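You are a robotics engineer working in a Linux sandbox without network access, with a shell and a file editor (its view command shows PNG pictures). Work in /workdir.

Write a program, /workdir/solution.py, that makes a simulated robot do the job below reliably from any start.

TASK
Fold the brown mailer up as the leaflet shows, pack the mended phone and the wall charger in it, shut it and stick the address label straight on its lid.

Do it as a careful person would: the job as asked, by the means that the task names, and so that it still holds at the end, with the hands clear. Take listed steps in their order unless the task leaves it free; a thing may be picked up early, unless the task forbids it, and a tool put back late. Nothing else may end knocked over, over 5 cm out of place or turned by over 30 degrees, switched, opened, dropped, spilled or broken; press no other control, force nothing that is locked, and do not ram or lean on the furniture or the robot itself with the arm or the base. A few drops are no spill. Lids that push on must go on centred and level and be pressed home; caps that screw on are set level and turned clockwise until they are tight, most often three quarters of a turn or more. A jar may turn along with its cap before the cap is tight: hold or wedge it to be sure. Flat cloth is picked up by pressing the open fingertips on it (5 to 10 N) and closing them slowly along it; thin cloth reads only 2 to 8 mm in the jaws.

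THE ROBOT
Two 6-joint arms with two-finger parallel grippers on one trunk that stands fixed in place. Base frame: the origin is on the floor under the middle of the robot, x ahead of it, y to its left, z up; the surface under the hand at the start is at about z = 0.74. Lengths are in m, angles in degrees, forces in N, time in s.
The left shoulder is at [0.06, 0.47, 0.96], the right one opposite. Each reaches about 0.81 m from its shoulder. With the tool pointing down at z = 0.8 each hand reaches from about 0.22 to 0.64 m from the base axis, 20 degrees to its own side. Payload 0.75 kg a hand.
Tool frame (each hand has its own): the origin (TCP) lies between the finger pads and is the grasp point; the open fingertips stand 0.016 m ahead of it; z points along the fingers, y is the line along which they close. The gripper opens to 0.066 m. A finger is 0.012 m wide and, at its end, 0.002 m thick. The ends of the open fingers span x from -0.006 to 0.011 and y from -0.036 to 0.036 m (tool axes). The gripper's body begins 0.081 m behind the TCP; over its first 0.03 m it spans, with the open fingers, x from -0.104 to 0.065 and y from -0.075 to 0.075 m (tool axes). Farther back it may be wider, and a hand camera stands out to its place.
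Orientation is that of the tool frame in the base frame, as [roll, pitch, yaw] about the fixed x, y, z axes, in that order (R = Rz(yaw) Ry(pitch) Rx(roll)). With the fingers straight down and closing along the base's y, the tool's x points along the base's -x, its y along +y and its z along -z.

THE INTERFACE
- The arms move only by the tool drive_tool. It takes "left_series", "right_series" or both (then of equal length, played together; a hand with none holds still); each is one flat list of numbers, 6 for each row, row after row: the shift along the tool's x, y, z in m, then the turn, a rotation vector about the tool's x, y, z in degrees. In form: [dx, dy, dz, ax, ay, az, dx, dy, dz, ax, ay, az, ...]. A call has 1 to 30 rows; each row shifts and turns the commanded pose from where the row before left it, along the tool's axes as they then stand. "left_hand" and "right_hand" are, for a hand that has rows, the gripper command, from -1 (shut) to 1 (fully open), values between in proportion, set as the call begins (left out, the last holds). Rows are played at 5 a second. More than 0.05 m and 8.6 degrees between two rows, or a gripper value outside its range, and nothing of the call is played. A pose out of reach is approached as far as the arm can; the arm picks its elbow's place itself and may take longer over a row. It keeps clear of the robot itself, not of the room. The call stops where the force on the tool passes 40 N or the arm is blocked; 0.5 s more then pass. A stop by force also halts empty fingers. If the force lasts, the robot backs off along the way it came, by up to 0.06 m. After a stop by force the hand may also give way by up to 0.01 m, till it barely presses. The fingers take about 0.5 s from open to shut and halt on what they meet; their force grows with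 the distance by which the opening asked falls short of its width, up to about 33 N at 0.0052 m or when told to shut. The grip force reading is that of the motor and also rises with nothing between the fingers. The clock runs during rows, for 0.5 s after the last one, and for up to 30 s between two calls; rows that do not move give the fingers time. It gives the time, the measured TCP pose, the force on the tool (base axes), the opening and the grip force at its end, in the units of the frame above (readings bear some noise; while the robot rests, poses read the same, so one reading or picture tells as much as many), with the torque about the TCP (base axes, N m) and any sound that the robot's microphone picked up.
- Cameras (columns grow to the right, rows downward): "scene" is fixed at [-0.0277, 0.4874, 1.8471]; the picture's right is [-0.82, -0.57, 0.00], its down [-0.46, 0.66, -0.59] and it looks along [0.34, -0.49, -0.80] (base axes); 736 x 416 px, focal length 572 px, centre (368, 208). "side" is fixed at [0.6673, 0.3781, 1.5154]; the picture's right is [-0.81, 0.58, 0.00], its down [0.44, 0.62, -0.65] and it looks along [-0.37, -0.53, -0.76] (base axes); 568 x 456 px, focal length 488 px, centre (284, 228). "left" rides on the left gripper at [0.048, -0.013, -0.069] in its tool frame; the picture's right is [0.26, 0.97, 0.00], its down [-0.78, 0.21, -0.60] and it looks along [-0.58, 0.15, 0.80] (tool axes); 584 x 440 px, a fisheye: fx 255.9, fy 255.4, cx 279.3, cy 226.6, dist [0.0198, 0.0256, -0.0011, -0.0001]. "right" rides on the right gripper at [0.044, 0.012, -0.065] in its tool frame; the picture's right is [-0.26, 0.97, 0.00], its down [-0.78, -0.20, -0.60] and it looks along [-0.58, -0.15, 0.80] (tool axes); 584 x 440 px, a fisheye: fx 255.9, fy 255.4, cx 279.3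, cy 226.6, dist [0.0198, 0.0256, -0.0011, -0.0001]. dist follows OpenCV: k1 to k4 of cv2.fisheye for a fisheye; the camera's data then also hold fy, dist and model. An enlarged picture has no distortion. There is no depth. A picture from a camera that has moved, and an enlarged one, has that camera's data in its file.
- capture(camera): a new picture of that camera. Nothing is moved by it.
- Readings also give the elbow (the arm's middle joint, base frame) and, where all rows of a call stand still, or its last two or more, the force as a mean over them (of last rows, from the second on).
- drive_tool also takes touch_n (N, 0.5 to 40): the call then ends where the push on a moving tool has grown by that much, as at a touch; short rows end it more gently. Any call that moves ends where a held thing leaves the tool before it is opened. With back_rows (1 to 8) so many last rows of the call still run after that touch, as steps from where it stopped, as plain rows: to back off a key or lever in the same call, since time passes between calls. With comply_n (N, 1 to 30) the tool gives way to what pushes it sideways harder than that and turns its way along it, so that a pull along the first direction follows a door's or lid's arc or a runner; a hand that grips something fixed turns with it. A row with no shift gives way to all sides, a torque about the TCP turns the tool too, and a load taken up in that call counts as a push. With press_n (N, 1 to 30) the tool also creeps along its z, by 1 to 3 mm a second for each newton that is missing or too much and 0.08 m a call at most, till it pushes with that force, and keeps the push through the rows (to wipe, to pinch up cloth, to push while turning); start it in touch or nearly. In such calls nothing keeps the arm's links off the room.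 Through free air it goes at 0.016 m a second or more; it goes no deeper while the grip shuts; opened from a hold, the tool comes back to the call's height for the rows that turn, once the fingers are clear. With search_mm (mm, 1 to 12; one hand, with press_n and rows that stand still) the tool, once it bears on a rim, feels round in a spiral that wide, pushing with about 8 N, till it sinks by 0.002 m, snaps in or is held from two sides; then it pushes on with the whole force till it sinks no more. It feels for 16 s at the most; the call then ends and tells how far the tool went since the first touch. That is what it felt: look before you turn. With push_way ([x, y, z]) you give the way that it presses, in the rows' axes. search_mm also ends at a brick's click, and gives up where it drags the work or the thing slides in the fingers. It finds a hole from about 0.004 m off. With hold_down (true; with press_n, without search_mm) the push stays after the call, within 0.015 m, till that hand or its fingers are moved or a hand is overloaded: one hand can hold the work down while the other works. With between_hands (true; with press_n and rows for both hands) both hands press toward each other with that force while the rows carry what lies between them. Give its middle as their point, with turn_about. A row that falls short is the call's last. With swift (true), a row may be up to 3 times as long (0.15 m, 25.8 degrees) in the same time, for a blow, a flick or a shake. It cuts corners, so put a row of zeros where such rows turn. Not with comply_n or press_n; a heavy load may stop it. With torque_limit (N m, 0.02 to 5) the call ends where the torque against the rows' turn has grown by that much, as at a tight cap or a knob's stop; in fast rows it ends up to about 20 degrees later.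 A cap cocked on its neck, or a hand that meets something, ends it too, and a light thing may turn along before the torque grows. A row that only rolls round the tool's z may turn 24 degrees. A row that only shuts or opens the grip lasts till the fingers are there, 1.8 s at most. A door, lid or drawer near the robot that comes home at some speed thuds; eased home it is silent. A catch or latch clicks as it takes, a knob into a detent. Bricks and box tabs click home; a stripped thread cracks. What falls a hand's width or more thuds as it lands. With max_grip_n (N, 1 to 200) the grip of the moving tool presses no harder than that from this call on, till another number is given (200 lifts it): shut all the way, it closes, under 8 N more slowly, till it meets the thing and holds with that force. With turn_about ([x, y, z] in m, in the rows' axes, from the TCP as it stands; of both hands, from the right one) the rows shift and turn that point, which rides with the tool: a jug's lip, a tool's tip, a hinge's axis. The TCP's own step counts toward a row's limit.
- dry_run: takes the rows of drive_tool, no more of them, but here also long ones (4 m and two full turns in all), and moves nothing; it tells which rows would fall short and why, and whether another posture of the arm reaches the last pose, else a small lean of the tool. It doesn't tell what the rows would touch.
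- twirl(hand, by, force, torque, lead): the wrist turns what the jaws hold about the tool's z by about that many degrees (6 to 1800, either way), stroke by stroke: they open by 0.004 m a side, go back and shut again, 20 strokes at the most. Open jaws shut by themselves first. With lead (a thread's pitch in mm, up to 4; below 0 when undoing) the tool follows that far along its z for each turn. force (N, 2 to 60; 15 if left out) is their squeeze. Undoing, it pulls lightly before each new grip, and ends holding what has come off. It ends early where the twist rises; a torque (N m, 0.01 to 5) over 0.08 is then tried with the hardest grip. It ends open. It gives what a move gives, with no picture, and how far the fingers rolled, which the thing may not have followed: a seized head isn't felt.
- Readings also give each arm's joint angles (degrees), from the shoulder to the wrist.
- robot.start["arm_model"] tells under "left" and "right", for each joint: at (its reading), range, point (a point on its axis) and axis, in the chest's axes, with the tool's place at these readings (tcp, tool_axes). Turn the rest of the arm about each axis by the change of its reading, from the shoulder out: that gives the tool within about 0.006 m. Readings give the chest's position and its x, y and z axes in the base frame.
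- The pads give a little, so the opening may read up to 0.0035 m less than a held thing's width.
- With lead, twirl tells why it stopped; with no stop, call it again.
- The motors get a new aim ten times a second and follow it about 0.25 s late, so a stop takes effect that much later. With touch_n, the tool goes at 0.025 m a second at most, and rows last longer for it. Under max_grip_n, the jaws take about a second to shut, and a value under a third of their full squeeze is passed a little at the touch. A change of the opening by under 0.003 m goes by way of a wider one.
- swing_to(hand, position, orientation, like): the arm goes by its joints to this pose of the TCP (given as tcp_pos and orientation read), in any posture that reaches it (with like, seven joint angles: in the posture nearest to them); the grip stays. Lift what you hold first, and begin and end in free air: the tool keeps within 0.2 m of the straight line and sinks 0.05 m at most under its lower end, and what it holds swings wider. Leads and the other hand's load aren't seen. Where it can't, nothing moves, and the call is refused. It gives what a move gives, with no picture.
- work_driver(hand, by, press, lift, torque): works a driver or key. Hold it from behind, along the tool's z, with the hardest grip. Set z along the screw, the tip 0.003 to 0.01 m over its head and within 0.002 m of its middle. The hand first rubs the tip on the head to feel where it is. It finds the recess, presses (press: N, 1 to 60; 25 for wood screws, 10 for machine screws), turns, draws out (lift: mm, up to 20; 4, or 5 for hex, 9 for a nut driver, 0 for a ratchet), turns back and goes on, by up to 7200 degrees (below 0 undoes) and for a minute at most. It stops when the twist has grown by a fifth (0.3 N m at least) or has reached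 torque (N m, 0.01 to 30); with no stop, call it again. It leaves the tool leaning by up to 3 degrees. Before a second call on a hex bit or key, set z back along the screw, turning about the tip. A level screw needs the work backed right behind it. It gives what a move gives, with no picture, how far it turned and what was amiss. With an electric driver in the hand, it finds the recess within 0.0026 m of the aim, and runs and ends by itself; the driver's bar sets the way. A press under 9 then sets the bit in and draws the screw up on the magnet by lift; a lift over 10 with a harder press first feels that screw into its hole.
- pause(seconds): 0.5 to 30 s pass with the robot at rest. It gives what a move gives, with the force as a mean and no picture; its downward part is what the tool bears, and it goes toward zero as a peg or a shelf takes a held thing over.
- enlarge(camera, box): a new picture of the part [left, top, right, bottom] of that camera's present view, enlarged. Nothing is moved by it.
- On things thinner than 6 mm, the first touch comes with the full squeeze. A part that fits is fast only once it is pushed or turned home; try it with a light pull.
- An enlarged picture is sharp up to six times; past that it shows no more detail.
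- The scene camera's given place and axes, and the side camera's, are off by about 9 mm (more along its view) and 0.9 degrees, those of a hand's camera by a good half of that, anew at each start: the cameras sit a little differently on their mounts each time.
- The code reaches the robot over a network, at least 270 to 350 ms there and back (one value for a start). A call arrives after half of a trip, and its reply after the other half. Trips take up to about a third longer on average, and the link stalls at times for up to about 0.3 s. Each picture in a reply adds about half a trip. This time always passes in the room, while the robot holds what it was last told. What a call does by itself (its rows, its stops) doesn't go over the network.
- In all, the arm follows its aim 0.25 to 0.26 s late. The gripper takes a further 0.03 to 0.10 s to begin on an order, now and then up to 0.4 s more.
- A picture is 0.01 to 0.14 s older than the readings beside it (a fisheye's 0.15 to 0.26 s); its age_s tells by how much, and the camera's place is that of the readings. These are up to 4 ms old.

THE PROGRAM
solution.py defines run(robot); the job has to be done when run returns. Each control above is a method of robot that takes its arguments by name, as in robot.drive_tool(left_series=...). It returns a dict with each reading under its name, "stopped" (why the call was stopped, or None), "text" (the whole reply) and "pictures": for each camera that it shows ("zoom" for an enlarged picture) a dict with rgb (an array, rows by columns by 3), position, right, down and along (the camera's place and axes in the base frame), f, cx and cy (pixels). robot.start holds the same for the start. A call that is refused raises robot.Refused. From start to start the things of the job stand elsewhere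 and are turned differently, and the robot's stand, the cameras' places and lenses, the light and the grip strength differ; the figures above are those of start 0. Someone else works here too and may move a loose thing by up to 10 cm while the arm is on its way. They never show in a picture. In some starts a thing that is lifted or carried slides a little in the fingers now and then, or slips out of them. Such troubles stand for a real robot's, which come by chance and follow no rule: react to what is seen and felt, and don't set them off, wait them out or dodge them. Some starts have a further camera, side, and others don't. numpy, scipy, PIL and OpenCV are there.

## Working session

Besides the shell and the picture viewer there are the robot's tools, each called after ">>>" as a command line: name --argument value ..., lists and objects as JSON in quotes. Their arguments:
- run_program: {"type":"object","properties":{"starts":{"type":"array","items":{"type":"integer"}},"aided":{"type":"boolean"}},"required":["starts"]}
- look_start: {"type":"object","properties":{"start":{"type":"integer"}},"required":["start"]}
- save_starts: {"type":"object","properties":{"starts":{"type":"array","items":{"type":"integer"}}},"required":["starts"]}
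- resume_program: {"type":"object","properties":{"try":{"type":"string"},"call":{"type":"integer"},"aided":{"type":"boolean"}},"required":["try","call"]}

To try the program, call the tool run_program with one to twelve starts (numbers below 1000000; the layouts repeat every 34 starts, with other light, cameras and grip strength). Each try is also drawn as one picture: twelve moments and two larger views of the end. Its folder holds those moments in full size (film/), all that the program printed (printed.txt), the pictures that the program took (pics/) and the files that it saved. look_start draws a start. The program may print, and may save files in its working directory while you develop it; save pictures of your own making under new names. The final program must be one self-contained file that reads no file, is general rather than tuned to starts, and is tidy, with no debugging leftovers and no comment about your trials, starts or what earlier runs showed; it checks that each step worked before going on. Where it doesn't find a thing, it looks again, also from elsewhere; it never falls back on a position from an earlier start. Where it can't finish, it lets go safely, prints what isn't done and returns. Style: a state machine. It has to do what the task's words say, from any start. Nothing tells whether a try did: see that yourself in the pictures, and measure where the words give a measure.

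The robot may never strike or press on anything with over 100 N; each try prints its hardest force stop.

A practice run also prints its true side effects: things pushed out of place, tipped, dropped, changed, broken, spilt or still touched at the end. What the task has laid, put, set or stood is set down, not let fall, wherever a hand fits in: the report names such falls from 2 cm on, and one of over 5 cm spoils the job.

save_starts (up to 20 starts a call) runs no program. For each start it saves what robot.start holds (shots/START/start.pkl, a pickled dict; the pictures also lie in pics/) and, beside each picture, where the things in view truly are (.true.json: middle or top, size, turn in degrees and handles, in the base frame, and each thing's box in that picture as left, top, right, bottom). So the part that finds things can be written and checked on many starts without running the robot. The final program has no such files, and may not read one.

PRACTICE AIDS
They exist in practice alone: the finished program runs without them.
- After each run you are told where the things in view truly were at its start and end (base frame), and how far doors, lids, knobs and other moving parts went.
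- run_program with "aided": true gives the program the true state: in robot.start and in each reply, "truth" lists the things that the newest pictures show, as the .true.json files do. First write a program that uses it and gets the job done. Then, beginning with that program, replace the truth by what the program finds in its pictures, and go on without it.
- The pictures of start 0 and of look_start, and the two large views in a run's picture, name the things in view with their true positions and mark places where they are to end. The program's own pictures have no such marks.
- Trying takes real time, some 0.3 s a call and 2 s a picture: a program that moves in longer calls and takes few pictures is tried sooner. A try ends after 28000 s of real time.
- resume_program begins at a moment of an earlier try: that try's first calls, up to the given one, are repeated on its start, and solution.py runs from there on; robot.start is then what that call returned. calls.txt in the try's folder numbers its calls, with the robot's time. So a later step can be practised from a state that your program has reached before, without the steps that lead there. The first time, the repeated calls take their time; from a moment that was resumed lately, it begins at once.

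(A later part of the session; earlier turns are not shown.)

```bash
cd /workdir; sed -n 320,620p src/job.py; cat src/dev5.py src/eyes5.py src/run5.py
```

```text
        self.st('open', side)  #dev
        self.work(side, [at(69, 95, 0, 30)])
        self.folds.update({f'{side} {part}': a for part, a in zip(ROLLED, (90, 78, 102, 90, 90))})
        self.expect(80, f'{side} outer')
        self.work(side, [on_rim(side, 70)], gap=0, turn=8)
        self.settle(side)
        self.work(side, [on_rim(side, 61)], step=0.003)
        self.bear_down(9, side)
        self.st('rim', side)  #dev
        self.lift_off(side)

    def fold_wings(self):
        """Push each wing of the lid in past square."""
        for side, grip in (('left', (45, 25)), ('right', (20, 12))):
            wing = f'{side} wing'
            if self.folds[wing] > 84:
                continue
            start = self.folds[wing]
            near = on_wing(side, start, 34)
            self.steady(side, [(side, T, 0) for T in (backed(near, 50), near, on_wing(side, 70), on_wing(side, 172))], *grip)
            self.travel(side, self.box @ backed(near, 50), 0)
            self.work(side, [near], step=0.015)
            self.settle(side, within=0.002)
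            self.sweep(side, lambda a: on_wing(side, a), lambda a: (-sind(a), -cosd(a), 0),
                       [start] + [a for a in (20, 45, 70, 100, 130, 160, 172) if a > start], 1.6, 3.5)
            self.work(side, [on_wing(side, a) for a in (150, 130, 110, 95, 85)] + [backed(on_wing(side, 85), 60)], (0, 0, 0), step=0.012)
            self.folds[wing] = 94
            self.expect(84, wing)
        return 'fold_tuck'

    def fold_tuck(self):
        """Crease the tuck flap and lean the lid back, out of the way of the packing."""
        side = 'right'
        at = lambda lid, tuck: pinching_tuck(side, self.folds['back'], lid, tuck)
        self.look('lid', 'tuck')
        start = np.array([self.folds['lid'], self.folds['tuck']])
        self.steady(side, [(side, T, OPEN) for T in (backed(at(*start), 40), at(-46, 62), at(-92, 125))], 20, 12)
        self.travel(side, self.box @ backed(at(*start), 40), OPEN)
        self.work(side, [at(*start)], step=0.015)
        self.settle(side, within=0.002)
        if self.close(side, 0, wait=4) < 0.0008:
            raise Trouble('the tuck flap is not between the fingers')
        there_and_back = [*np.linspace(start, (-92, 125), 9)[1:], (-72, 98), (-52, 72)]
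        self.work(side, [at(*folds) for folds in there_and_back], step=0.015, sliding=True)
        self.close(side, 0.04)
        self.go({side: backed(self.arm[side].goal, 50)})
        self.folds.update(lid=-48, tuck=66)
        self.park(side)
        self.look('lid', 'tuck', closely=True)
        if self.folds['lid'] > -35 or self.folds['tuck'] < 50:
            raise Trouble('the lid does not stay back')
        return 'pack'

    def pack(self):
        """Lay the phone on the floor of the box and the charger on the phone."""
        for name, floor in zip(GOODS, (CARD, CARD + SIZES['phone'][2])):
            if name in self.packed:
                continue
            self.look()
            if self.failures['pack'] and apart(self.room.things[name], self.box)[0] < 0.12 and self.lies_in_box(name, floor):
                continue
            self.find(name)
            grips = self.grips(name) or self.grips(name, mailer=False)
            if not grips:
                self.let_go()
                self.fetch(name)
            (lean, frame), spot = next(iter(grips.items())), pose([0, 0.003, floor])
            ways = {k: [('right', spot @ turn @ gripping(lean, z), 0.056) for z in (6, 90)] for k, turn in enumerate(HALF_TURNS)}
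            turn = self.make_room(ways, off=[frame @ gripping(lean, z) for z in (5, 50)])
            self.let_go()
            if lean not in self.grips(name):
                self.fetch(name)
            self.pick(name, lean)
            self.go({'right': raised(self.arm['right'].goal, 30)}, step=0.015)
            self.look()
            self.put(name, self.box @ spot @ HALF_TURNS[turn] @ gripping(lean, 6), 85 - floor * 1000)
            if not self.lies_in_box(name, floor):
                raise Trouble(f'the {name} is not in the box')
        self.park('right')
        return 'shut'

    def lies_in_box(self, name, floor):
        """Whether a thing is seen in the box, on its floor or at this height; it then counts as packed."""
        cells = apply(inv(self.box), grid(MAP_X, MAP_Y, [TABLE]))
        allowed = (np.abs(cells[:, :2]) < [0.06, 0.036]).all(1).reshape(len(MAP_X), -1)
        pictures = self.pictures_of(apply(self.box, FLOOR))
        for again in (False, True):
            if again:
                pictures += self.peek(where(self.box), lambda eye: apply(self.box, FLOOR / 2) * (unit(eye - self.box[:3, 3])[2] > 0.85))
            T, plain = plainest(seek(pictures, name, allowed, height) for height in {CARD, floor})
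            self.found(name, pictures, T, plain, 'packed')  #dev
            if plain > 0.6 * PLAIN:
                self.packed.append(name)
                self.room.things.pop(name)
                return True
        return False

    def shut(self):
        """Swing the lid over and steer the tuck flap in behind the front wall, while the other hand steadies the box."""
        side, other = 'right', 'left'
        self.look('lid', 'tuck')
        lid, stages = self.folds['lid'], list(TUCKING)
        if lid < 85:
            first = behind_lid(side, lid, 16, 0, 22) if lid < 20 else astride_lid(side, lid, self.folds['tuck'], 30, 38)[0]
            poses = [backed(first, 60), first, behind_lid(side, *TILTING[-1]), astride_lid(side, *TUCKING[3])[0], on_lid(side, 91, -9)]
            self.make_room({side: [(other, steadying(other, 60), 0.06)] + [(side, T, OPEN) for T in poses]})
            self.let_go()
            self.press(8, (other, steadying(other, 61.5), 0.06))
            self.travel(side, self.box @ poses[0], OPEN)
            self.work(side, [first], step=0.015)
            self.settle(side, within=0.003)
            if lid < 20:
                self.work(side, [behind_lid(side, *p) for p in [(lid, 16, 0), *TILTING] if p[0] >= lid], (0, -0.7, 0), step=0.015)
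            else:
                stages = [(max(lid, p[0]), *p[1:]) for p in TUCKING[1:]]
            forward = 0.3
            for stage in stages + stages[-1:] * 3:
                T, gap = astride_lid(side, *stage)
                self.work(side, [T], (0, -forward, -np.interp(stage[0], [28, 66], [0.7, 2.8])), gap, step=0.01, max_grip_n=12, sliding=True, wait=1)
                lag = self.grasp(side)[1][1, 3] - T[1, 3]
                forward = np.clip(forward + 70 * (lag - 0.002) * (stage[0] > 45), 0.3, 4)
                if stage[0] > 45: self.st(f'lid {stage[0]} F{forward:.1f}', side)  #dev
                if stage == stages[-1] and lag < 0.005:
                    break
            if lag > 0.012:
                raise Trouble('the lid does not go down')
            self.work(side, [on_lid(side, 82)], gap=OPEN, sliding=True)
            self.work(side, [on_lid(side, 91)], (0, 0, -7), step=0.004, sliding=True, wait=1)
            self.work(side, [on_lid(side, 91, -9)], turn=4)
            self.work(side, [on_lid(side, 91, -9, 54)], gap=0.048, max_grip_n=5, wait=5, sliding=True)
            self.close(side, OPEN)
            self.lift_off(*SIDES)
            self.folds.update(lid=91, tuck=88, back=89, front=89)
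            self.park(*BOTH)
            self.expect(85, 'lid')
        return 'press_label' if self.labelled else 'take_label'

    def labelling(self, grip):
        """What the hands need at the lid, with the label in this grip."""
        return ([('right', T, 0.034) for T in (WATCHING, on_label(), dabbing(-30), dabbing(30))]
                + [('left', laying(grip, *p), 0.008) for p in ((43, 30), (25,), (8,), (8, 0, 22))])

    def take_label(self):
        """Take the label into the left hand."""
        if not self.arm['left'].load:
            self.look('lid')
            if self.folds['lid'] < 80:
                return 'shut'
            self.peel_label()
        self.park('left')
        frame = top_of('label', self.room.things['label'])
        pictures = self.pictures_of(apply(frame, BORDERS['label'][0]))
        self.found('label', pictures, *fit_face(pictures, 'label', frame), 'feeder')  #dev
        if fit_face(pictures, 'label', frame)[1] > max(PLAIN, self.label_in_hand(pictures)[1]):
            self.close('left', 0.024)
            raise Trouble('the label has stayed on its feeder')
        self.room.things.pop('label')
        return 'lay_label'

    def peel_label(self):
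        """Pinch the label's free end and draw it up off its feeder."""
        frame = top_of('label', self.find('label'))
        taking = lambda grip: [('left', pinching_label(*grip, back, up), 0.024) for back, up in ((0, 0), (26, 0), (20, 60))]
        margins = {grip: self.hand_margin([frame], taking(grip), but=['label'])[0] for grip in LABEL_GRIPS}
        least = min(0.004, max(margins.values()))
        grip = self.label_grip = self.make_room({grip: self.labelling(grip) for grip, margin in margins.items() if margin >= least})
        at = lambda back, up=0: frame @ pinching_label(*grip, back, up)
        self.travel('left', at(32, 35), 0.024)
        self.settle('left', within=0.002)
        before, frame = frame, top_of('label', self.find('label'))
        if np.divide(apart(before, frame), (0.015, 10)).max() > 1:
            raise Trouble('the label has been moved')
        self.go({'left': at(24)})
        self.settle('left')
        self.go({'left': at(0)}, step=0.008)
        self.settle('left')
        self.close('left', 0, wait=4)
        self.st('pinched', 'left')  #dev
        self.arm['left'].load = label_in_fingers(grip), np.array([*TOPS['label'], 0.002])
        self.go({'left': [at(2, 8), at(6, 25)]}, step=0.005, sliding=True)
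        self.go({'left': at(20, 70)}, step=0.01, sliding=True)

    def label_in_hand(self, pictures):
        """How far the label lies, along its face, from where the fingers should hold it; and its contrast."""
        due = self.arm['left'].T @ label_in_fingers(self.label_grip)
        T, plain = fit_face(pictures, 'label', due, np.vstack([SLIDES, DROOP]))
        self.found('label', pictures, T, plain, 'inhand', due)  #dev
        x, y, yaw = where(inv(due) @ T)
        return pose([x, y, 0], rot([0, 0, np.radians(yaw)])), plain

    def lay_label(self):
        """Lay the label on the lid from its far end on, and press that end down before letting go."""
        grip = self.label_grip
        if self.labelled:
            return 'press_label'
        self.look()
        self.make_room({grip: self.labelling(grip)})
        self.travel('right', self.box @ WATCHING, 0)
        self.reach('left', laying(grip, 43, 30), 0)
        self.work('left', [laying(grip, 43, 10)], step=0.01, sliding=True)
        self.settle('left')
        off, plain = self.label_in_hand(self.pictures_of(apply(self.box @ LABEL_SPOT, BORDERS['label'][0])))
        if plain < 0.6 * PLAIN:
            raise Trouble('the label is not seen in the fingers')
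        askew = np.divide(apart(off, np.eye(4)), (0.004, 3)).max() > 1
        fix = label_in_fingers(grip) @ inv(label_in_fingers(grip) @ off) if askew else np.eye(4)
        at = lambda *args: laying(grip, *args) @ fix
        self.work('left', [at(43, 8)], step=0.005, turn=3, sliding=True)
        self.settle('left')
        self.st('over')  #dev
        self.labelled, self.arm['left'].load = True, None
        self.work('left', [at(a) for a in (43, 35, 27, 20, 14)] + [at(8, 0, -1)], step=0.005, sliding=True)
        self.work('right', [on_label(z=19), on_label(z=5)])
        self.work('right', [on_label(z=-1)], step=0.003)
        self.bear_down(5, 'right')
        self.close('left', 0.008)
        self.work('left', [at(8, 0, 20)], step=0.004, sliding=True)
        self.work('left', [at(8, 50, 30)], sliding=True)
        self.park('left')
        self.lift_off('right')
        return 'press_label'

    def press_label(self):
        """Press the label on all over, from its far end to its near end, and see that all is as it should be."""
        self.reach('right', dabbing(30, 20), 0.034)
        for v, gap in ((30, 0.034), (10, 0.034), (-10, 0.034), (-30, 0.034), (-30, 0), (-5, 0)):
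            self.work('right', [dabbing(v, 10)], (0, 0, 0), gap)
            self.work('right', [dabbing(v, 3), dabbing(v, -1)], step=0.004)
            self.bear_down(5, 'right')
            self.work('right', [dabbing(v, 10)], (0, 0, 0), step=0.006)
        self.park(*BOTH)
        self.look('lid', closely=True)
        if self.folds['lid'] < 80:
            return 'shut'
        due = self.box @ LABEL_SPOT
        pictures = self.pictures_of(apply(due, BORDERS['label'][0]))
        T, plain = fit_face(pictures, 'label', due)
        self.found('label', pictures, T, plain, 'stuck', due)  #dev
        if plain < PLAIN:
            raise Trouble('the label is not seen on the lid')
        if apart(T, due)[1] > 6:
            print(f'The label sits {apart(T, due)[1]:.0f} degrees askew.')
        return 'done'

    def recover(self):
        """Put back what the right hand carries, get both hands clear of the work and see how it stands."""
        self.holder = None
        self.relax(*SIDES)
        self.put_back()
        for side, arm in self.arm.items():
            if arm.squeeze > 3 and not arm.load:
                self.close(side, min(OPEN, arm.gap + (0.02 if arm.gap > 0.0008 else 0.008)))
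            if arm.T[2, 3] < TABLE + 0.14:
                self.back_off(side)
        if self.room:
            with suppress(Trouble):
                self.look(*CREASES)
        self.park(*SIDES)
        if self.room:
            self.look(*CREASES)


def run(robot):
    job, state = Job(robot), 'survey'
    failures = job.failures
    while state != 'done':
        try:
            state, job.spoilt = getattr(job, state)(), []
        except Again:
            failures[state] += 1
        except (Trouble, robot.Refused) as trouble:
            print(f'{state}: {trouble}')
            failures[state] += 0.4 if isinstance(trouble, Slipped) else 1
            job.spoilt.append(where(job.box))
            for _ in range(3):
                try:
                    job.recover()
                    break
                except (Trouble, robot.Refused) as more:
                    print(f'getting clear: {more}')
        if failures[state] > 6 - 3.5 * (STOP != "done"):  #dev
            return  #dev
        if failures[state] > 6:
            print(f'The job is not done: it stops at the step {state}.')
            return

import pickle,zlib,time,traceback,sys
np.set_printoptions(precision=1,suppress=True,linewidth=170)
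_out=[]; _print=print
def print(*a): _out.append(' '.join(str(x) for x in a))
SHORT={'back wall':'back','front wall':'front','tuck flap':'tuck','lid':'lid'}
for _n in SIDES: SHORT.update({_n+' '+a:_n+' '+b for a,b in (('outer wall','outer'),('wall top','top'),('inner wall','inner'),('front ear','front ear'),('back ear','back ear'),('lid wing','wing'))})
LONG={'phone':'mended phone','charger':'wall charger','label':'address label'}
def abbr(k): return k.replace('left ','L').replace('right ','R').replace('front ear','fear').replace('back ear','bear')
class Spy:
    def __init__(s,robot):
        s.r=robot; s.start=robot.start; s.Refused=robot.Refused; s.truth={}; s.when={}; s.n=0; s.t=0; s.note(robot.start); s.snaps={}; s.looks=[]; s.log=[]
        if 'arm_model' not in s.start: s.start={**s.start,**pickle.loads(zlib.decompress(RESUME[2]))}
    def note(s,r):
        for t in r.get('truth') or []: n=t['name'].replace('brown mailer ',''); s.truth[n]=t; s.when[n]=s.n
        if 't' in r: s.t=r['t']
        for k in r:
            if 'sound' in k or 'heard' in k: print(f'  #{s.n} SOUND',r[k])
        if r.get('stopped'): print(f'  #{s.n} STOP',r['stopped'][:90])
    def __getattr__(s,n):
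        def f(**k):
            r=getattr(s.r,n)(**k); s.n+=1; s.note(r); s.log.append((s.n,n,k,{a:b for a,b in r.items() if a not in('pictures','text','truth')})); return r
        return f
    def ang(s,since=-1): return {SHORT[k]:v['now'] for k,v in s.truth.items() if k in SHORT and s.when[k]>=since}
    def box(s):
        m=s.truth['brown mailer']; A=[];Bp=[]; last=max(s.when[n] for n in s.truth if n in SHORT or n=='brown mailer')
        for n,t in s.truth.items():
            if s.when[n]<last: continue
            sg=-1 if 'left' in n else 1; n=n.replace('left ','').replace('right ','')
            c={'outer wall':(88.3,0),'back wall':(0,51.5),'front wall':(0,-51.5)}.get(n)
            if c: A.append((sg*c[0]/1000,(51.5-(51.5-c[1])*cosd(m['tilt']))/1000)); Bp.append(t['pivot'][:2])
            if n=='brown mailer': A.append((0,.0515*(1-cosd(m['tilt'])))); Bp.append(t['centre'][:2])
        if len(A)<3: return on_table(*m['centre'][:2],m['yaw'])
        A=np.array(A)@[1,1j];Bp=np.array(Bp)@[1,1j]; a=np.angle(np.sum((Bp-Bp.mean())*np.conj(A-A.mean()))); t=Bp.mean()-A.mean()*np.exp(1j*a)
        return on_table(t.real,t.imag,np.degrees(a))
    def thing(s,n): t=s.truth[LONG[n]]; return on_table(*t['centre'][:2],t['yaw'])
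_Job=Job
class Job(_Job):
    def __init__(s,robot):
        _Job.__init__(s,robot); s.D=np.eye(4); s.shown={}; s.now='survey'
        if RESUME:
            d=pickle.loads(zlib.decompress(RESUME[1])); robot.n=RESUME[0]; robot.truth=d.pop('truth'); robot.when=dict.fromkeys(robot.truth,0); robot.note(robot.start)
            for h,a in d.pop('arms').items(): s.arm[h].__dict__.update(a)
            things=d.pop('things'); s.__dict__.update(d); s.room=Room(*s.relief); s.room.things=things
        s.aided=bool(robot.truth)
    def snap(s):
        if s.room: s.robot.snaps[s.robot.n]=zlib.compress(pickle.dumps({**{k:v for k,v in s.__dict__.items() if k not in ('arm','robot','room','cameras')},'truth':s.robot.truth,'things':s.room.things,
            'arms':{h:{k:v for k,v in a.__dict__.items() if k!='chain'} for h,a in s.arm.items()}}))
    def picture(s,name,data):
        p=_Job.picture(s,name,data); p.n=s.robot.n;  p.meta={k:v for k,v in data.items() if k!='rgb'}; return p
    def keep(s,kind,P,**k):
        r=s.robot; t={'box':s.D@r.box(),'folds':r.ang(),'fresh':list(r.ang(P[0].n)),'things':{n:r.truth.get(l) for n,l in LONG.items()},'D':s.D,'tilt':r.truth['brown mailer']['tilt']} if s.aided else None
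        r.looks.append(dict(kind=kind,state=s.now,pics=[(p.n,p.name,p.q,p.T,np.float32(p.balls),p.meta) for p in P],box=s.box,folds=dict(s.folds),truth=t,holder=s.holder,
            things=dict(s.room.things) if s.room else {},hands={h:(a.T,a.gap) for h,a in s.arm.items()},**k))
    def calibrate(s,P):
        n=_Job.calibrate(s,P)
        if s.aided: s.D=s.box@inv(s.robot.box())
        print('cal',n,s.trusted,(where(s.box)-where(inv(s.D)@s.box))*[1e3,1e3,1]); s.keep('cal',P); return n
    def st(s,tag='',*hs):
        o=''; r=s.robot; s.snap()
        for h in hs or SIDES:
            a=s.arm[h]; g=(inv(s.box)@a.goal)[:3,3]*1000; p=(inv(s.box)@a.T)[:3,3]*1000
            o+=f" {h[0]} {p[0]:.0f},{p[1]:.0f},{p[2]:.0f} e({p[0]-g[0]:.0f},{p[1]-g[1]:.0f},{p[2]-g[2]:.0f}) g{a.gap*1000:.1f}/{a.squeeze:.0f}"
        print(f" #{r.n} {abbr(tag)}{o}",s.news())
    def news(s):
        if not s.aided: return ''
        r=s.robot; D=where(inv(s.box)@s.D@r.box())*[1e3,1e3,1]; tilt=r.truth['brown mailer']['tilt']; new={k:v for k,v in r.ang().items() if abs(v-s.shown.get(k,0))>2}; s.shown.update(new)
        return (f"box({D[0]:.0f},{D[1]:.0f},{D[2]:.0f}{',t%d'%tilt if tilt else ''}) " if abs(D).max()>1.5 or tilt else '')+' '.join(f"{abbr(k)}={v:.0f}" for k,v in new.items())
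    def looked(s,P,fit,creases,near):
        s.keep('look',P,creases=creases,near=near,fit=(fit.box,fit.folds)); r=s.robot; b=fit.borne_out(); o=''
        mv=where(inv(s.box)@fit.box)*[1e3,1e3,1]
        if np.abs(mv/[4,4,2]).max()>1: o+=f' mv({mv[0]:.0f},{mv[1]:.0f},{mv[2]:.0f})'
        o+=''.join(f" {abbr(k)}>{v:.0f}"+(f'/{fit.borne_out(k):.1f}' if k in creases and len(creases)<9 else '') for k,v in fit.folds.items() if abs(v-s.folds[k])>6 or k in creases and len(creases)<9)
        if s.aided:
            d=where(inv(s.D@r.box())@fit.box)*[1e3,1e3,1]; bad={abbr(k):(round(fit.folds[k]),round(v)) for k,v in r.ang(P[0].n).items() if abs(fit.folds[k]-v)>(13 if k.split()[-1] in('top','inner') else 7)}
            if np.abs(d/[3,3,1.3]).max()>1: o+=f' OFF({d[0]:.0f},{d[1]:.0f},{d[2]:.1f})'
            if bad: o+=f' BAD{bad}'
        if o or b<.5: print(f'  #{r.n} look{len(r.looks)-1} b{b:.2f}'+o)
    def found(s,name,P,T,plain,kind='find',due=None):
        s.keep(kind,P,name=name,T=T,due=due); o=''
        if due is not None: d=deviation(due,T); o+=f' due{np.r_[d[:3]*1000,np.degrees(d[3:])]}'
        if s.aided and LONG[name] in s.robot.truth:
            t=s.robot.truth[LONG[name]]; d=apply(inv(T)@s.D,t['centre'])*1000; o+=f" err({d[0]:.0f},{d[1]:.0f},{d[2]:.0f},{(t['yaw']-where(inv(s.D)@T)[2]+90)%180-90:.1f})"
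            if kind in('stuck','packed'): o+=f" inbox{apply(inv(s.robot.box()),t['centre'])*1000} {t['yaw']-where(s.robot.box())[2]:.1f} t{t['tilt']}"
        print(f'  #{s.robot.n} {kind}{len(s.robot.looks)-1} {name} {where(T)*[1e3,1e3,1]} c{plain:.2f}'+o)
def _wrap(name):
    f=getattr(Job,name)
    def g(s):
        if name!='recover': s.now=name; s.snap(); print(f'== #{s.robot.n} t{s.robot.t:.0f} {name}')
        if name==STOP: raise SystemExit
        try: return f(s)
        except (Trouble,s.robot.Refused) as e: print('  !!',[(x.name,x.lineno) for x in traceback.extract_tb(e.__traceback__)][1:4],s.news()); raise
    setattr(Job,name,g)
for _n in 'survey clear_table crease_front crease_back stand_front stand_back fold_ears fold_sides fold_wings fold_tuck pack shut take_label lay_label press_label recover'.split(): _wrap(_n)
if RESUME: Job.survey=lambda s:START or s.now
_Room=Room.__init__
def _room(s,table,heights,things): _Room(s,table,heights,things); JOBS[-1].relief=table,np.float16(heights),copy.deepcopy(things)
Room.__init__=_room; JOBS=[]; _ji=Job.__init__
def _jinit(s,robot): JOBS.append(s); _ji(s,robot)
Job.__init__=_jinit; _run=run
def run(robot):
    robot=Spy(robot)
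    try: _run(robot); print(f'== #{robot.n} t{robot.t:.0f} end',{abbr(k):round(v) for k,v in robot.ang().items()})
    except SystemExit: pass
    except Exception: print([(f.name,f.lineno) for f in traceback.extract_tb(sys.exc_info()[2])][1:],repr(sys.exc_info()[1])[:200])
    finally:
        keep={k:v for k,v in robot.start.items() if k in('arm_model','chest position')}; keep['pictures']={c:{**v,'rgb':v['rgb']*0} for c,v in JOBS[-1].cameras.items()}
        pickle.dump((robot.log,robot.looks),open('log.pkl','wb')); pickle.dump((robot.snaps,zlib.compress(pickle.dumps(keep))),open('snaps.pkl','wb')); open('out.txt','w').write('\n'.join(_out)+'\n')
```

```bash
cd /workdir; cat src/eyes.py src/things.py
```

```text
# ---------------------------------------------------------------- pictures

def camera_pose(data):
    return pose(data['position'], squared_up(np.column_stack([data['right'], data['down'], data['along']])))


Colours = namedtuple('Colours', 'red blue warmth card bluish clear')


def colours(values):
    """What a picture's layers say at some of its pixels."""
    red, blue, clear = (np.float32(values[..., i]) for i in (0, 2, 3))
    warmth = (red - blue) / (red + blue + 20)
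    return Colours(red, blue, warmth, (warmth > 0.13) & (red > 40), (warmth < -0.2) & (blue > 55), clear > 252)


class Picture:
    """A picture, the pose of its camera, and where in it card, bare table and the robot are."""

    def __init__(self, data, T, balls):
        self.T, self.balls, self.likeness = T, balls, {}
        self.f, self.centre = np.array([data['f'], data.get('fy', data['f'])]), np.array([data['cx'], data['cy']]) - 0.5
        self.dist = np.array(data['dist']) if data.get('model') == 'fisheye' else None
        self.layers = cv2.cvtColor(cv2.GaussianBlur(np.uint8(data['rgb']), (7, 7), 0.8), cv2.COLOR_RGB2RGBA)
        c = colours(self.layers)
        self.level = np.median(c.blue[c.bluish]) if c.bluish.mean() > 0.01 else 180
        self.table = np.uint8(c.bluish & (c.blue > 0.55 * self.level))
        self.mask_robot(np.uint8((c.card & (c.red > 60)) | self.table | (self.white() > 0.7)))
        self.layers[..., 3] = 255 * self.clear
        self.small = np.int8(self.kind()[::2, ::2])

    def white(self):
        grey = np.clip(2 - np.abs(colours(self.layers).warmth) / 0.14, 0, 1)
        return np.float32(np.clip((self.layers[..., :3].min(2) / np.float32(self.level) - 0.3) / 0.7, 0, 1) * grey)

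    def kind(self):
        """1 where card shows, -1 where the table does."""
        c = colours(self.layers)
        return (np.float32(c.card) - c.bluish) * c.clear

    def mask_robot(self, plain):
        """free: where the robot cannot be; clear: that, and where else something plainly shows."""
        self.free = np.ones(plain.shape, np.uint8)
        C = apply(inv(self.T), self.balls[:, :3])
        far = np.linalg.norm(C, axis=1)
        shown = (C[:, 2] > 0.3 * far) & (far > 1.3 * self.balls[:, 3])
        size = self.balls[:, 3] * self.f[0] / (far if self.dist is not None else np.maximum(C[:, 2], 0.01))
        for px, r in zip(self.pixels(self.balls[shown, :3]), size[shown]):
            cv2.circle(self.free, (int(px[0]), int(px[1])), int(r) + 1, 0, -1)
        self.clear = self.free | cv2.erode(cv2.morphologyEx(plain, cv2.MORPH_CLOSE, np.ones((9, 9))), np.ones((3, 3)))
        if self.dist is not None:
            rows, columns = np.indices(self.clear.shape)
            rim = np.hypot(columns - self.centre[0], rows - self.centre[1]) > 1.06 * self.f[0]
            self.clear[rim] = self.free[rim] = 0

    def pixels(self, X):
        C = (X - self.T[:3, 3]) @ self.T[:3, :3]
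        if self.dist is None:
            return C[..., :2] / np.maximum(C[..., 2:], 1e-3) * self.f + self.centre
        r = np.linalg.norm(C[..., :2], axis=-1, keepdims=True) + 1e-9
        angle = np.minimum(np.arctan2(r, C[..., 2:]), 1.6)
        return C[..., :2] / r * angle * np.polyval([*self.dist[::-1], 1], angle ** 2) * self.f + self.centre

    def read(self, image, px):
        """An image's values at these pixels; zero outside it."""
        flat = np.float32(px).reshape(-1, 2)
        padded = np.vstack([flat, np.zeros((1000 - len(flat) % 1000, 2), np.float32)]).reshape(-1, 1000, 2)
        values = np.float32(cv2.remap(image, padded, None, cv2.INTER_LINEAR))
        return values.reshape(-1, *image.shape[2:])[:len(flat)].reshape(px.shape[:-1] + image.shape[2:])

    def at(self, image, X):
        px = self.pixels(X)
        return (self.read(image, px).T * self.read(self.clear, px).T).T


def from_above(pictures, images, height):
    """The images of all pictures as a map of the plane at this height, and how many show each place."""
    X = grid(MAP_X, MAP_Y, [TABLE + height])
    total = sum(p.at(image, X) for p, image in zip(pictures, images))
    count = sum(p.at(p.clear, X) for p in pictures)
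    return [np.float32(v).reshape(len(MAP_X), len(MAP_Y)) for v in (total / np.maximum(count, 1), count)]


def best_matches(layers, yaws, allowed=True, most=1):
    """Where on the maps their templates (points with weights) fit best: scores and poses, well apart."""
    scores = np.zeros((len(yaws), len(MAP_X), len(MAP_Y)), np.float32)
    for score, yaw in zip(scores, yaws):
        for chart, points, weights in layers:
            cells = np.round(points[:, :2] @ rot([0, 0, np.radians(yaw)])[:2, :2].T / CELL).astype(int)
            half = np.abs(cells).max()
            kernel = np.zeros((2 * half + 1,) * 2, np.float32)
            np.add.at(kernel, tuple((cells + half).T), weights)
            score += cv2.filter2D(np.float32(chart), -1, kernel, borderType=cv2.BORDER_CONSTANT)
    best, matches = np.where(allowed, scores.max(0), -9), []
    for _ in range(most):
        i, j = np.unravel_index(best.argmax(), best.shape)
        matches.append((best[i, j], on_table(MAP_X[i], MAP_Y[j], yaws[scores[:, i, j].argmax()])))
        best[within(matches[-1][1], 0.04)] = -9
    return matches


def find_blank(pictures):
    """Roughly where the flat blank lies: card within its outline, table round it."""
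    chart, _ = from_above(pictures, map(Picture.kind, pictures), CARD)
    card = card_points(np.eye(4), {})
    ring = (RIM + 0.016 * RIM_OUT)[RIM_CREASE == 0]
    ring = ring[~np.any([inside(p.outline, ring) for p in PANELS.values()], axis=0)]
    layers = [(chart, card, 0.5 / len(card)), (chart, ring, -0.5 / len(ring))]
    yaw = where(best_matches(layers, range(-180, 180, 6))[0][1])[2]
    return best_matches(layers, yaw + np.arange(-4, 5))[0]


def relief(pictures, box):
    """The table's outline, and the heights of what stands on it: space through which table or blank shows is empty."""
    panels = [apply(box, np.insert(along_outline(p.outline, 0.002)[0], 2, CARD, 1)) for p in PANELS.values()]
    masks = []
    for p in pictures:
        blank = np.zeros(p.clear.shape, np.uint8)
        for outline in panels:
            cv2.fillPoly(blank, [np.int32(p.pixels(outline).clip(-999, 2000))], 1)
        c = colours(p.layers)
        masks.append(p.table | cv2.dilate(blank, np.ones((5, 5))) * ((c.warmth > -0.3) & (c.red > 45)))
    cells, shape = grid(MAP_X, MAP_Y, [TABLE]), (len(MAP_X), len(MAP_Y))
    parts = ndimage.label(ndimage.binary_opening((sum(p.at(p.table, cells) for p in pictures) > 1.5).reshape(shape), iterations=3))[0]
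    main = np.bincount(parts[parts > 0]) > 0.15 * np.bincount(parts[parts > 0]).max()
    table = cv2.fillPoly(np.zeros(shape, np.uint8), [cv2.convexHull(np.int32(np.argwhere(main[parts])[:, ::-1]))], 1) > 0
    heights, taken = np.zeros(len(cells)), np.flatnonzero(ndimage.binary_erosion(table, iterations=7))
    for z in np.r_[0.004, np.arange(0.01, 0.1, 0.01), np.arange(0.1, 0.33, 0.025)]:
        taken = taken[sum(p.at(mask, cells[taken] + z * UP) for p, mask in zip(pictures, masks)) < 1.5]
        heights[taken] = z + 0.004
    return table, heights.reshape(shape)


Edges = namedtuple('Edges', 'X normal target panel strength')


def match_edges(picture, box, folds, reach):
    """The mailer's edges in view: points, their normals in the picture, where the picture has them, panels, and how plainly.

    An edge is where lit card ends, where the blue table begins, or where lit card begins beyond a shaded panel."""
    X, out, along, panels, outline = edges_in_view(folds, apply(inv(box), picture.T[:3, 3]))
    px, outward, ahead, rim = picture.pixels(apply(box, np.array([X, X + 1e-4 * out, X + 1e-4 * along, outline])))
    normal = (ahead - px)[:, ::-1] * [1, -1]
    normal *= (np.sign(np.sum(normal * (outward - px), 1)) / (np.linalg.norm(normal, axis=1) + 1e-12))[:, None]
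    beside = colours(picture.read(picture.layers, np.array([px - 5 * normal, px + 5 * normal])))
    shown = beside.clear.all(0) & (beside.card | beside.bluish).any(0)
    X, px, rim, normal, panels = X[shown], px[shown], rim[shown], normal[shown], panels[shown]
    steps = np.arange(-reach - 5, reach + 6)
    face, beyond = (colours(picture.read(picture.layers, p[:, None] + steps[:, None] * normal[:, None])) for p in (px, rim))
    at = lambda values, k: values[:, 5 + k:2 * reach + 6 + k]
    red, warmth, cool = face.red, face.warmth, beyond.blue - beyond.red
    drop = (at(red, -1) - at(red, 1)) / (np.maximum(at(red, -2), at(red, 2)) + 25)
    lit = lambda k: np.clip(np.minimum(at(warmth, 3 * k), at(warmth, 5 * k)) / 0.08 - 1, 0, 1) * (at(red, 3 * k) > 45)
    rise = (at(cool, 1) - at(cool, -1)) / (np.abs(at(cool, 3)) + 60)
    slopes = np.array([drop, rise, -drop])
    score = np.minimum(slopes, 0.2) * (slopes > 0.05) * [
        lit(-1), 0.9 * (at(beyond.warmth, 3) < -0.22) * (at(beyond.warmth, -3) > -0.17), 0.7 * lit(1) * (at(warmth, -3) > -0.17)]
    score *= (slopes >= np.roll(slopes, 1, 2)) & (slopes >= np.roll(slopes, -1, 2)) & at(face.clear, -5) & at(face.clear, 5)
    score[..., [0, -1]] = 0
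    n = np.arange(len(X))
    kind, k = np.divmod(np.hstack(score * np.exp(-0.5 * (steps[5:-5] / reach) ** 2)).argmax(1), 2 * reach + 1)
    a, b, c = (slopes[kind, n, (k + i).clip(0, 2 * reach)] for i in (-1, 0, 1))
    shift = k - reach + 0.5 * (a - c) / np.minimum(a - 2 * b + c, -1e-6)
    return Edges(apply(box, X), normal, px + shift.clip(-reach, reach)[:, None] * normal, panels, score[kind, n, k] / 0.2)


def edge_errors(picture, X, normal, target):
    """How many pixels each point is from its edge, and how that changes as the point moves."""
    px = picture.pixels(X)
    slope = np.column_stack([np.sum((picture.pixels(X + 1e-5 * e) - px) * normal, 1) / 1e-5 for e in np.eye(3)])
    return np.sum((px - target) * normal, 1), slope


def turn_to_blank(picture, box):
    """Turn a picture's camera, coarsely, to where the blank's outline has card inside and table outside."""
    X, out, *_ = edges_in_view({}, apply(inv(box), picture.T[:3, 3]))
    width = 0.03 * np.linalg.norm(apply(box, X) - picture.T[:3, 3], axis=1)[:, None]
    sides = apply(box, np.array([X - width * out, X + width * out])[:, ::4])
    kind, start = cv2.GaussianBlur(picture.kind(), (0, 0), 3), picture.T

    def score(turn):
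        picture.T = start @ pose(R=rot(turn))
        inner, outer = picture.read(kind, picture.pixels(sides))
        return np.minimum(inner, -outer).clip(0).sum()
    span = np.arange(-9, 9.1, 1.5)
    score(max(np.radians(grid(span, span, [-5, 0, 5])), key=score))


def fit_to_blank(picture, box, reaches):
    """Move a picture's camera till the blank's edges fit. Gives the fit's weight matrix and how many points fit."""
    start, prior = picture.T, np.diag(np.repeat([0.02, 0.1], 3) ** -2.)
    for reach in reaches:
        edges = match_edges(picture, box, {}, reach)
        X, normal, target = (values[edges.strength > 0] for values in edges[:3])
        for k in range(5):
            error, slope = edge_errors(picture, X, normal, target)
            slope = slope @ picture.T[:3, :3]
            J = -np.hstack([slope, np.cross(apply(inv(picture.T), X), slope)])
            weight = (1 + (error / max(0.5, reach / (3 + 1.5 * k))) ** 2) ** -2 / max(1, reach / 4) ** 2
            H = J.T @ (J * weight[:, None]) + prior
            picture.T = picture.T @ nudge(-np.linalg.solve(H, J.T @ (weight * error) + prior @ deviation(start, picture.T)))
    return H, np.sum(np.abs(error) < 1)

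# ---------------------------------------------------------------- finding the phone, the charger and the label

TOPS = {'phone': (0.107, 0.045), 'charger': (0.05, 0.033), 'label': (0.052, 0.074)}
BORDERS = {name: [np.insert(v, 2, 0, 1) for v in along_outline(np.multiply(size, [(-.5, -.5), (.5, -.5), (.5, .5), (-.5, .5)]), 0.004)]
           for name, size in TOPS.items()}
SLIDES = np.eye(6)[[0, 1, 5]] * [1, 1, 1, 1, 1, 22]     # ways to shift and turn a face, each by about as much
DROOP = np.array([[0, 0, 0.6, 22, 0, 0]])                # a held label's turn about its near end
PLAIN = 0.3                                             # the least contrast of a thing that is there


def likeness(picture, name):
    """For each pixel, how much it looks like a thing, up to 255: the phone is dull grey, the others are white."""
    if name not in picture.likeness:
        white, warmth = picture.white(), colours(picture.layers).warmth
        dull = np.min([(warmth + 0.3) / 0.15, (0.2 - warmth) / 0.07, 4 * (1 - white)], axis=0)
        picture.likeness[name] = np.uint8(255 * {'phone': dull, 'charger': 1.4 * white, 'label': white}[name].clip(0, 1))
    return picture.likeness[name]


def contrast(pictures, name, frames, width):
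    """For each frame of a thing's top face and each point of its border: how much more like the thing it is inside than outside,
    and how well the pictures show that point."""
    X, out = BORDERS[name]
    total, count = 0, 0
    for picture in pictures:
        eye = apply(inv(frames[0]), picture.T[:3, 3])
        low = (name == 'charger') * (np.sum((eye - X) * out, 1) > 0) * (0.002 - SIZES[name][2])
        px = np.array([picture.pixels(carried(frames, X + low[:, None] * UP + w * width * out)) for w in (-1, -0.35, 0.35, 1)])
        sharpness = min(1, picture.f[0] / np.linalg.norm(eye) / 1500) * (eye[2] > 0.2 * np.linalg.norm(eye))
        shown = picture.read(picture.clear, px).min(0) * sharpness ** 2
        total, count = total + shown * np.tensordot([1, 1, -1, -1], picture.read(likeness(picture, name), px), 1) / 510, count + shown
    return total, count


def fit_face(pictures, name, T, ways=SLIDES):
    """The pose near T at which a thing's top face fits the pictures best, and its contrast, for which the weaker sides count most."""
    moves = grid(*[(0, -1, 1)] * len(ways)) @ ways
    for step in (0.005, 0.005, 0.003, 0.003, 0.002, 0.001, 0.001, 0.0005, 0.0005):
        frames = T @ np.array([nudge(step * move) for move in moves])
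        total, count = contrast(pictures, name, frames, 0.001 + 1.6 * step)
        T = frames[np.argmax(total.sum(1) / (count.sum(1) + 1))]
    total, count = (np.bincount(np.unique(BORDERS[name][1].round(), axis=0, return_inverse=True)[1].ravel(), values[0])
                    for values in contrast(pictures, name, T[None], 0.004))
    return T, np.sort(total / (count + 0.3)) @ [0.35, 0.35, 0.15, 0.15]


def top_of(name, T):
    return raised(T, 1000 * SIZES[name][2])


def top_points(name, T, share=1.):
    return apply(top_of(name, T), share * BORDERS[name][0])


def plainest(finds):
    return max(finds, key=lambda found: found[1])


def seek(pictures, name, allowed, floor=0.):
    """The pose at which the pictures show a thing's top face best, among the map's allowed cells, and its contrast."""
    height = SIZES[name][2] + floor
    charted = lambda like: from_above(pictures, (likeness(p, like) / np.float32(255) for p in pictures), height)
    chart, count = charted(name)
    X, out = BORDERS[name]
    face, ring = np.vstack([X * 0.85, X * 0.45]), X + 0.009 * out
    layers = [(chart, face, 1 / len(face)), (chart + 0.4 * (count < 0.5), ring, -1 / len(ring))]
    if name == 'label':
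        feeder = grid((-0.044, -0.036, 0.036, 0.044), np.arange(0, 0.08, 0.008), [0])
        layers.append((charted('phone')[0], feeder, 0.4 / len(feeder)))
    places = best_matches(layers, range(-180, 180 * (name == 'label'), 10), allowed, 3)
    turns = (0, 60, 120) if name == 'charger' else (0,)
    starts = [on_table(*where(T) + [0, 0, turn], height) for _, T in places for turn in turns]
    return plainest(fit_face(pictures, name, T) for T in starts)
```

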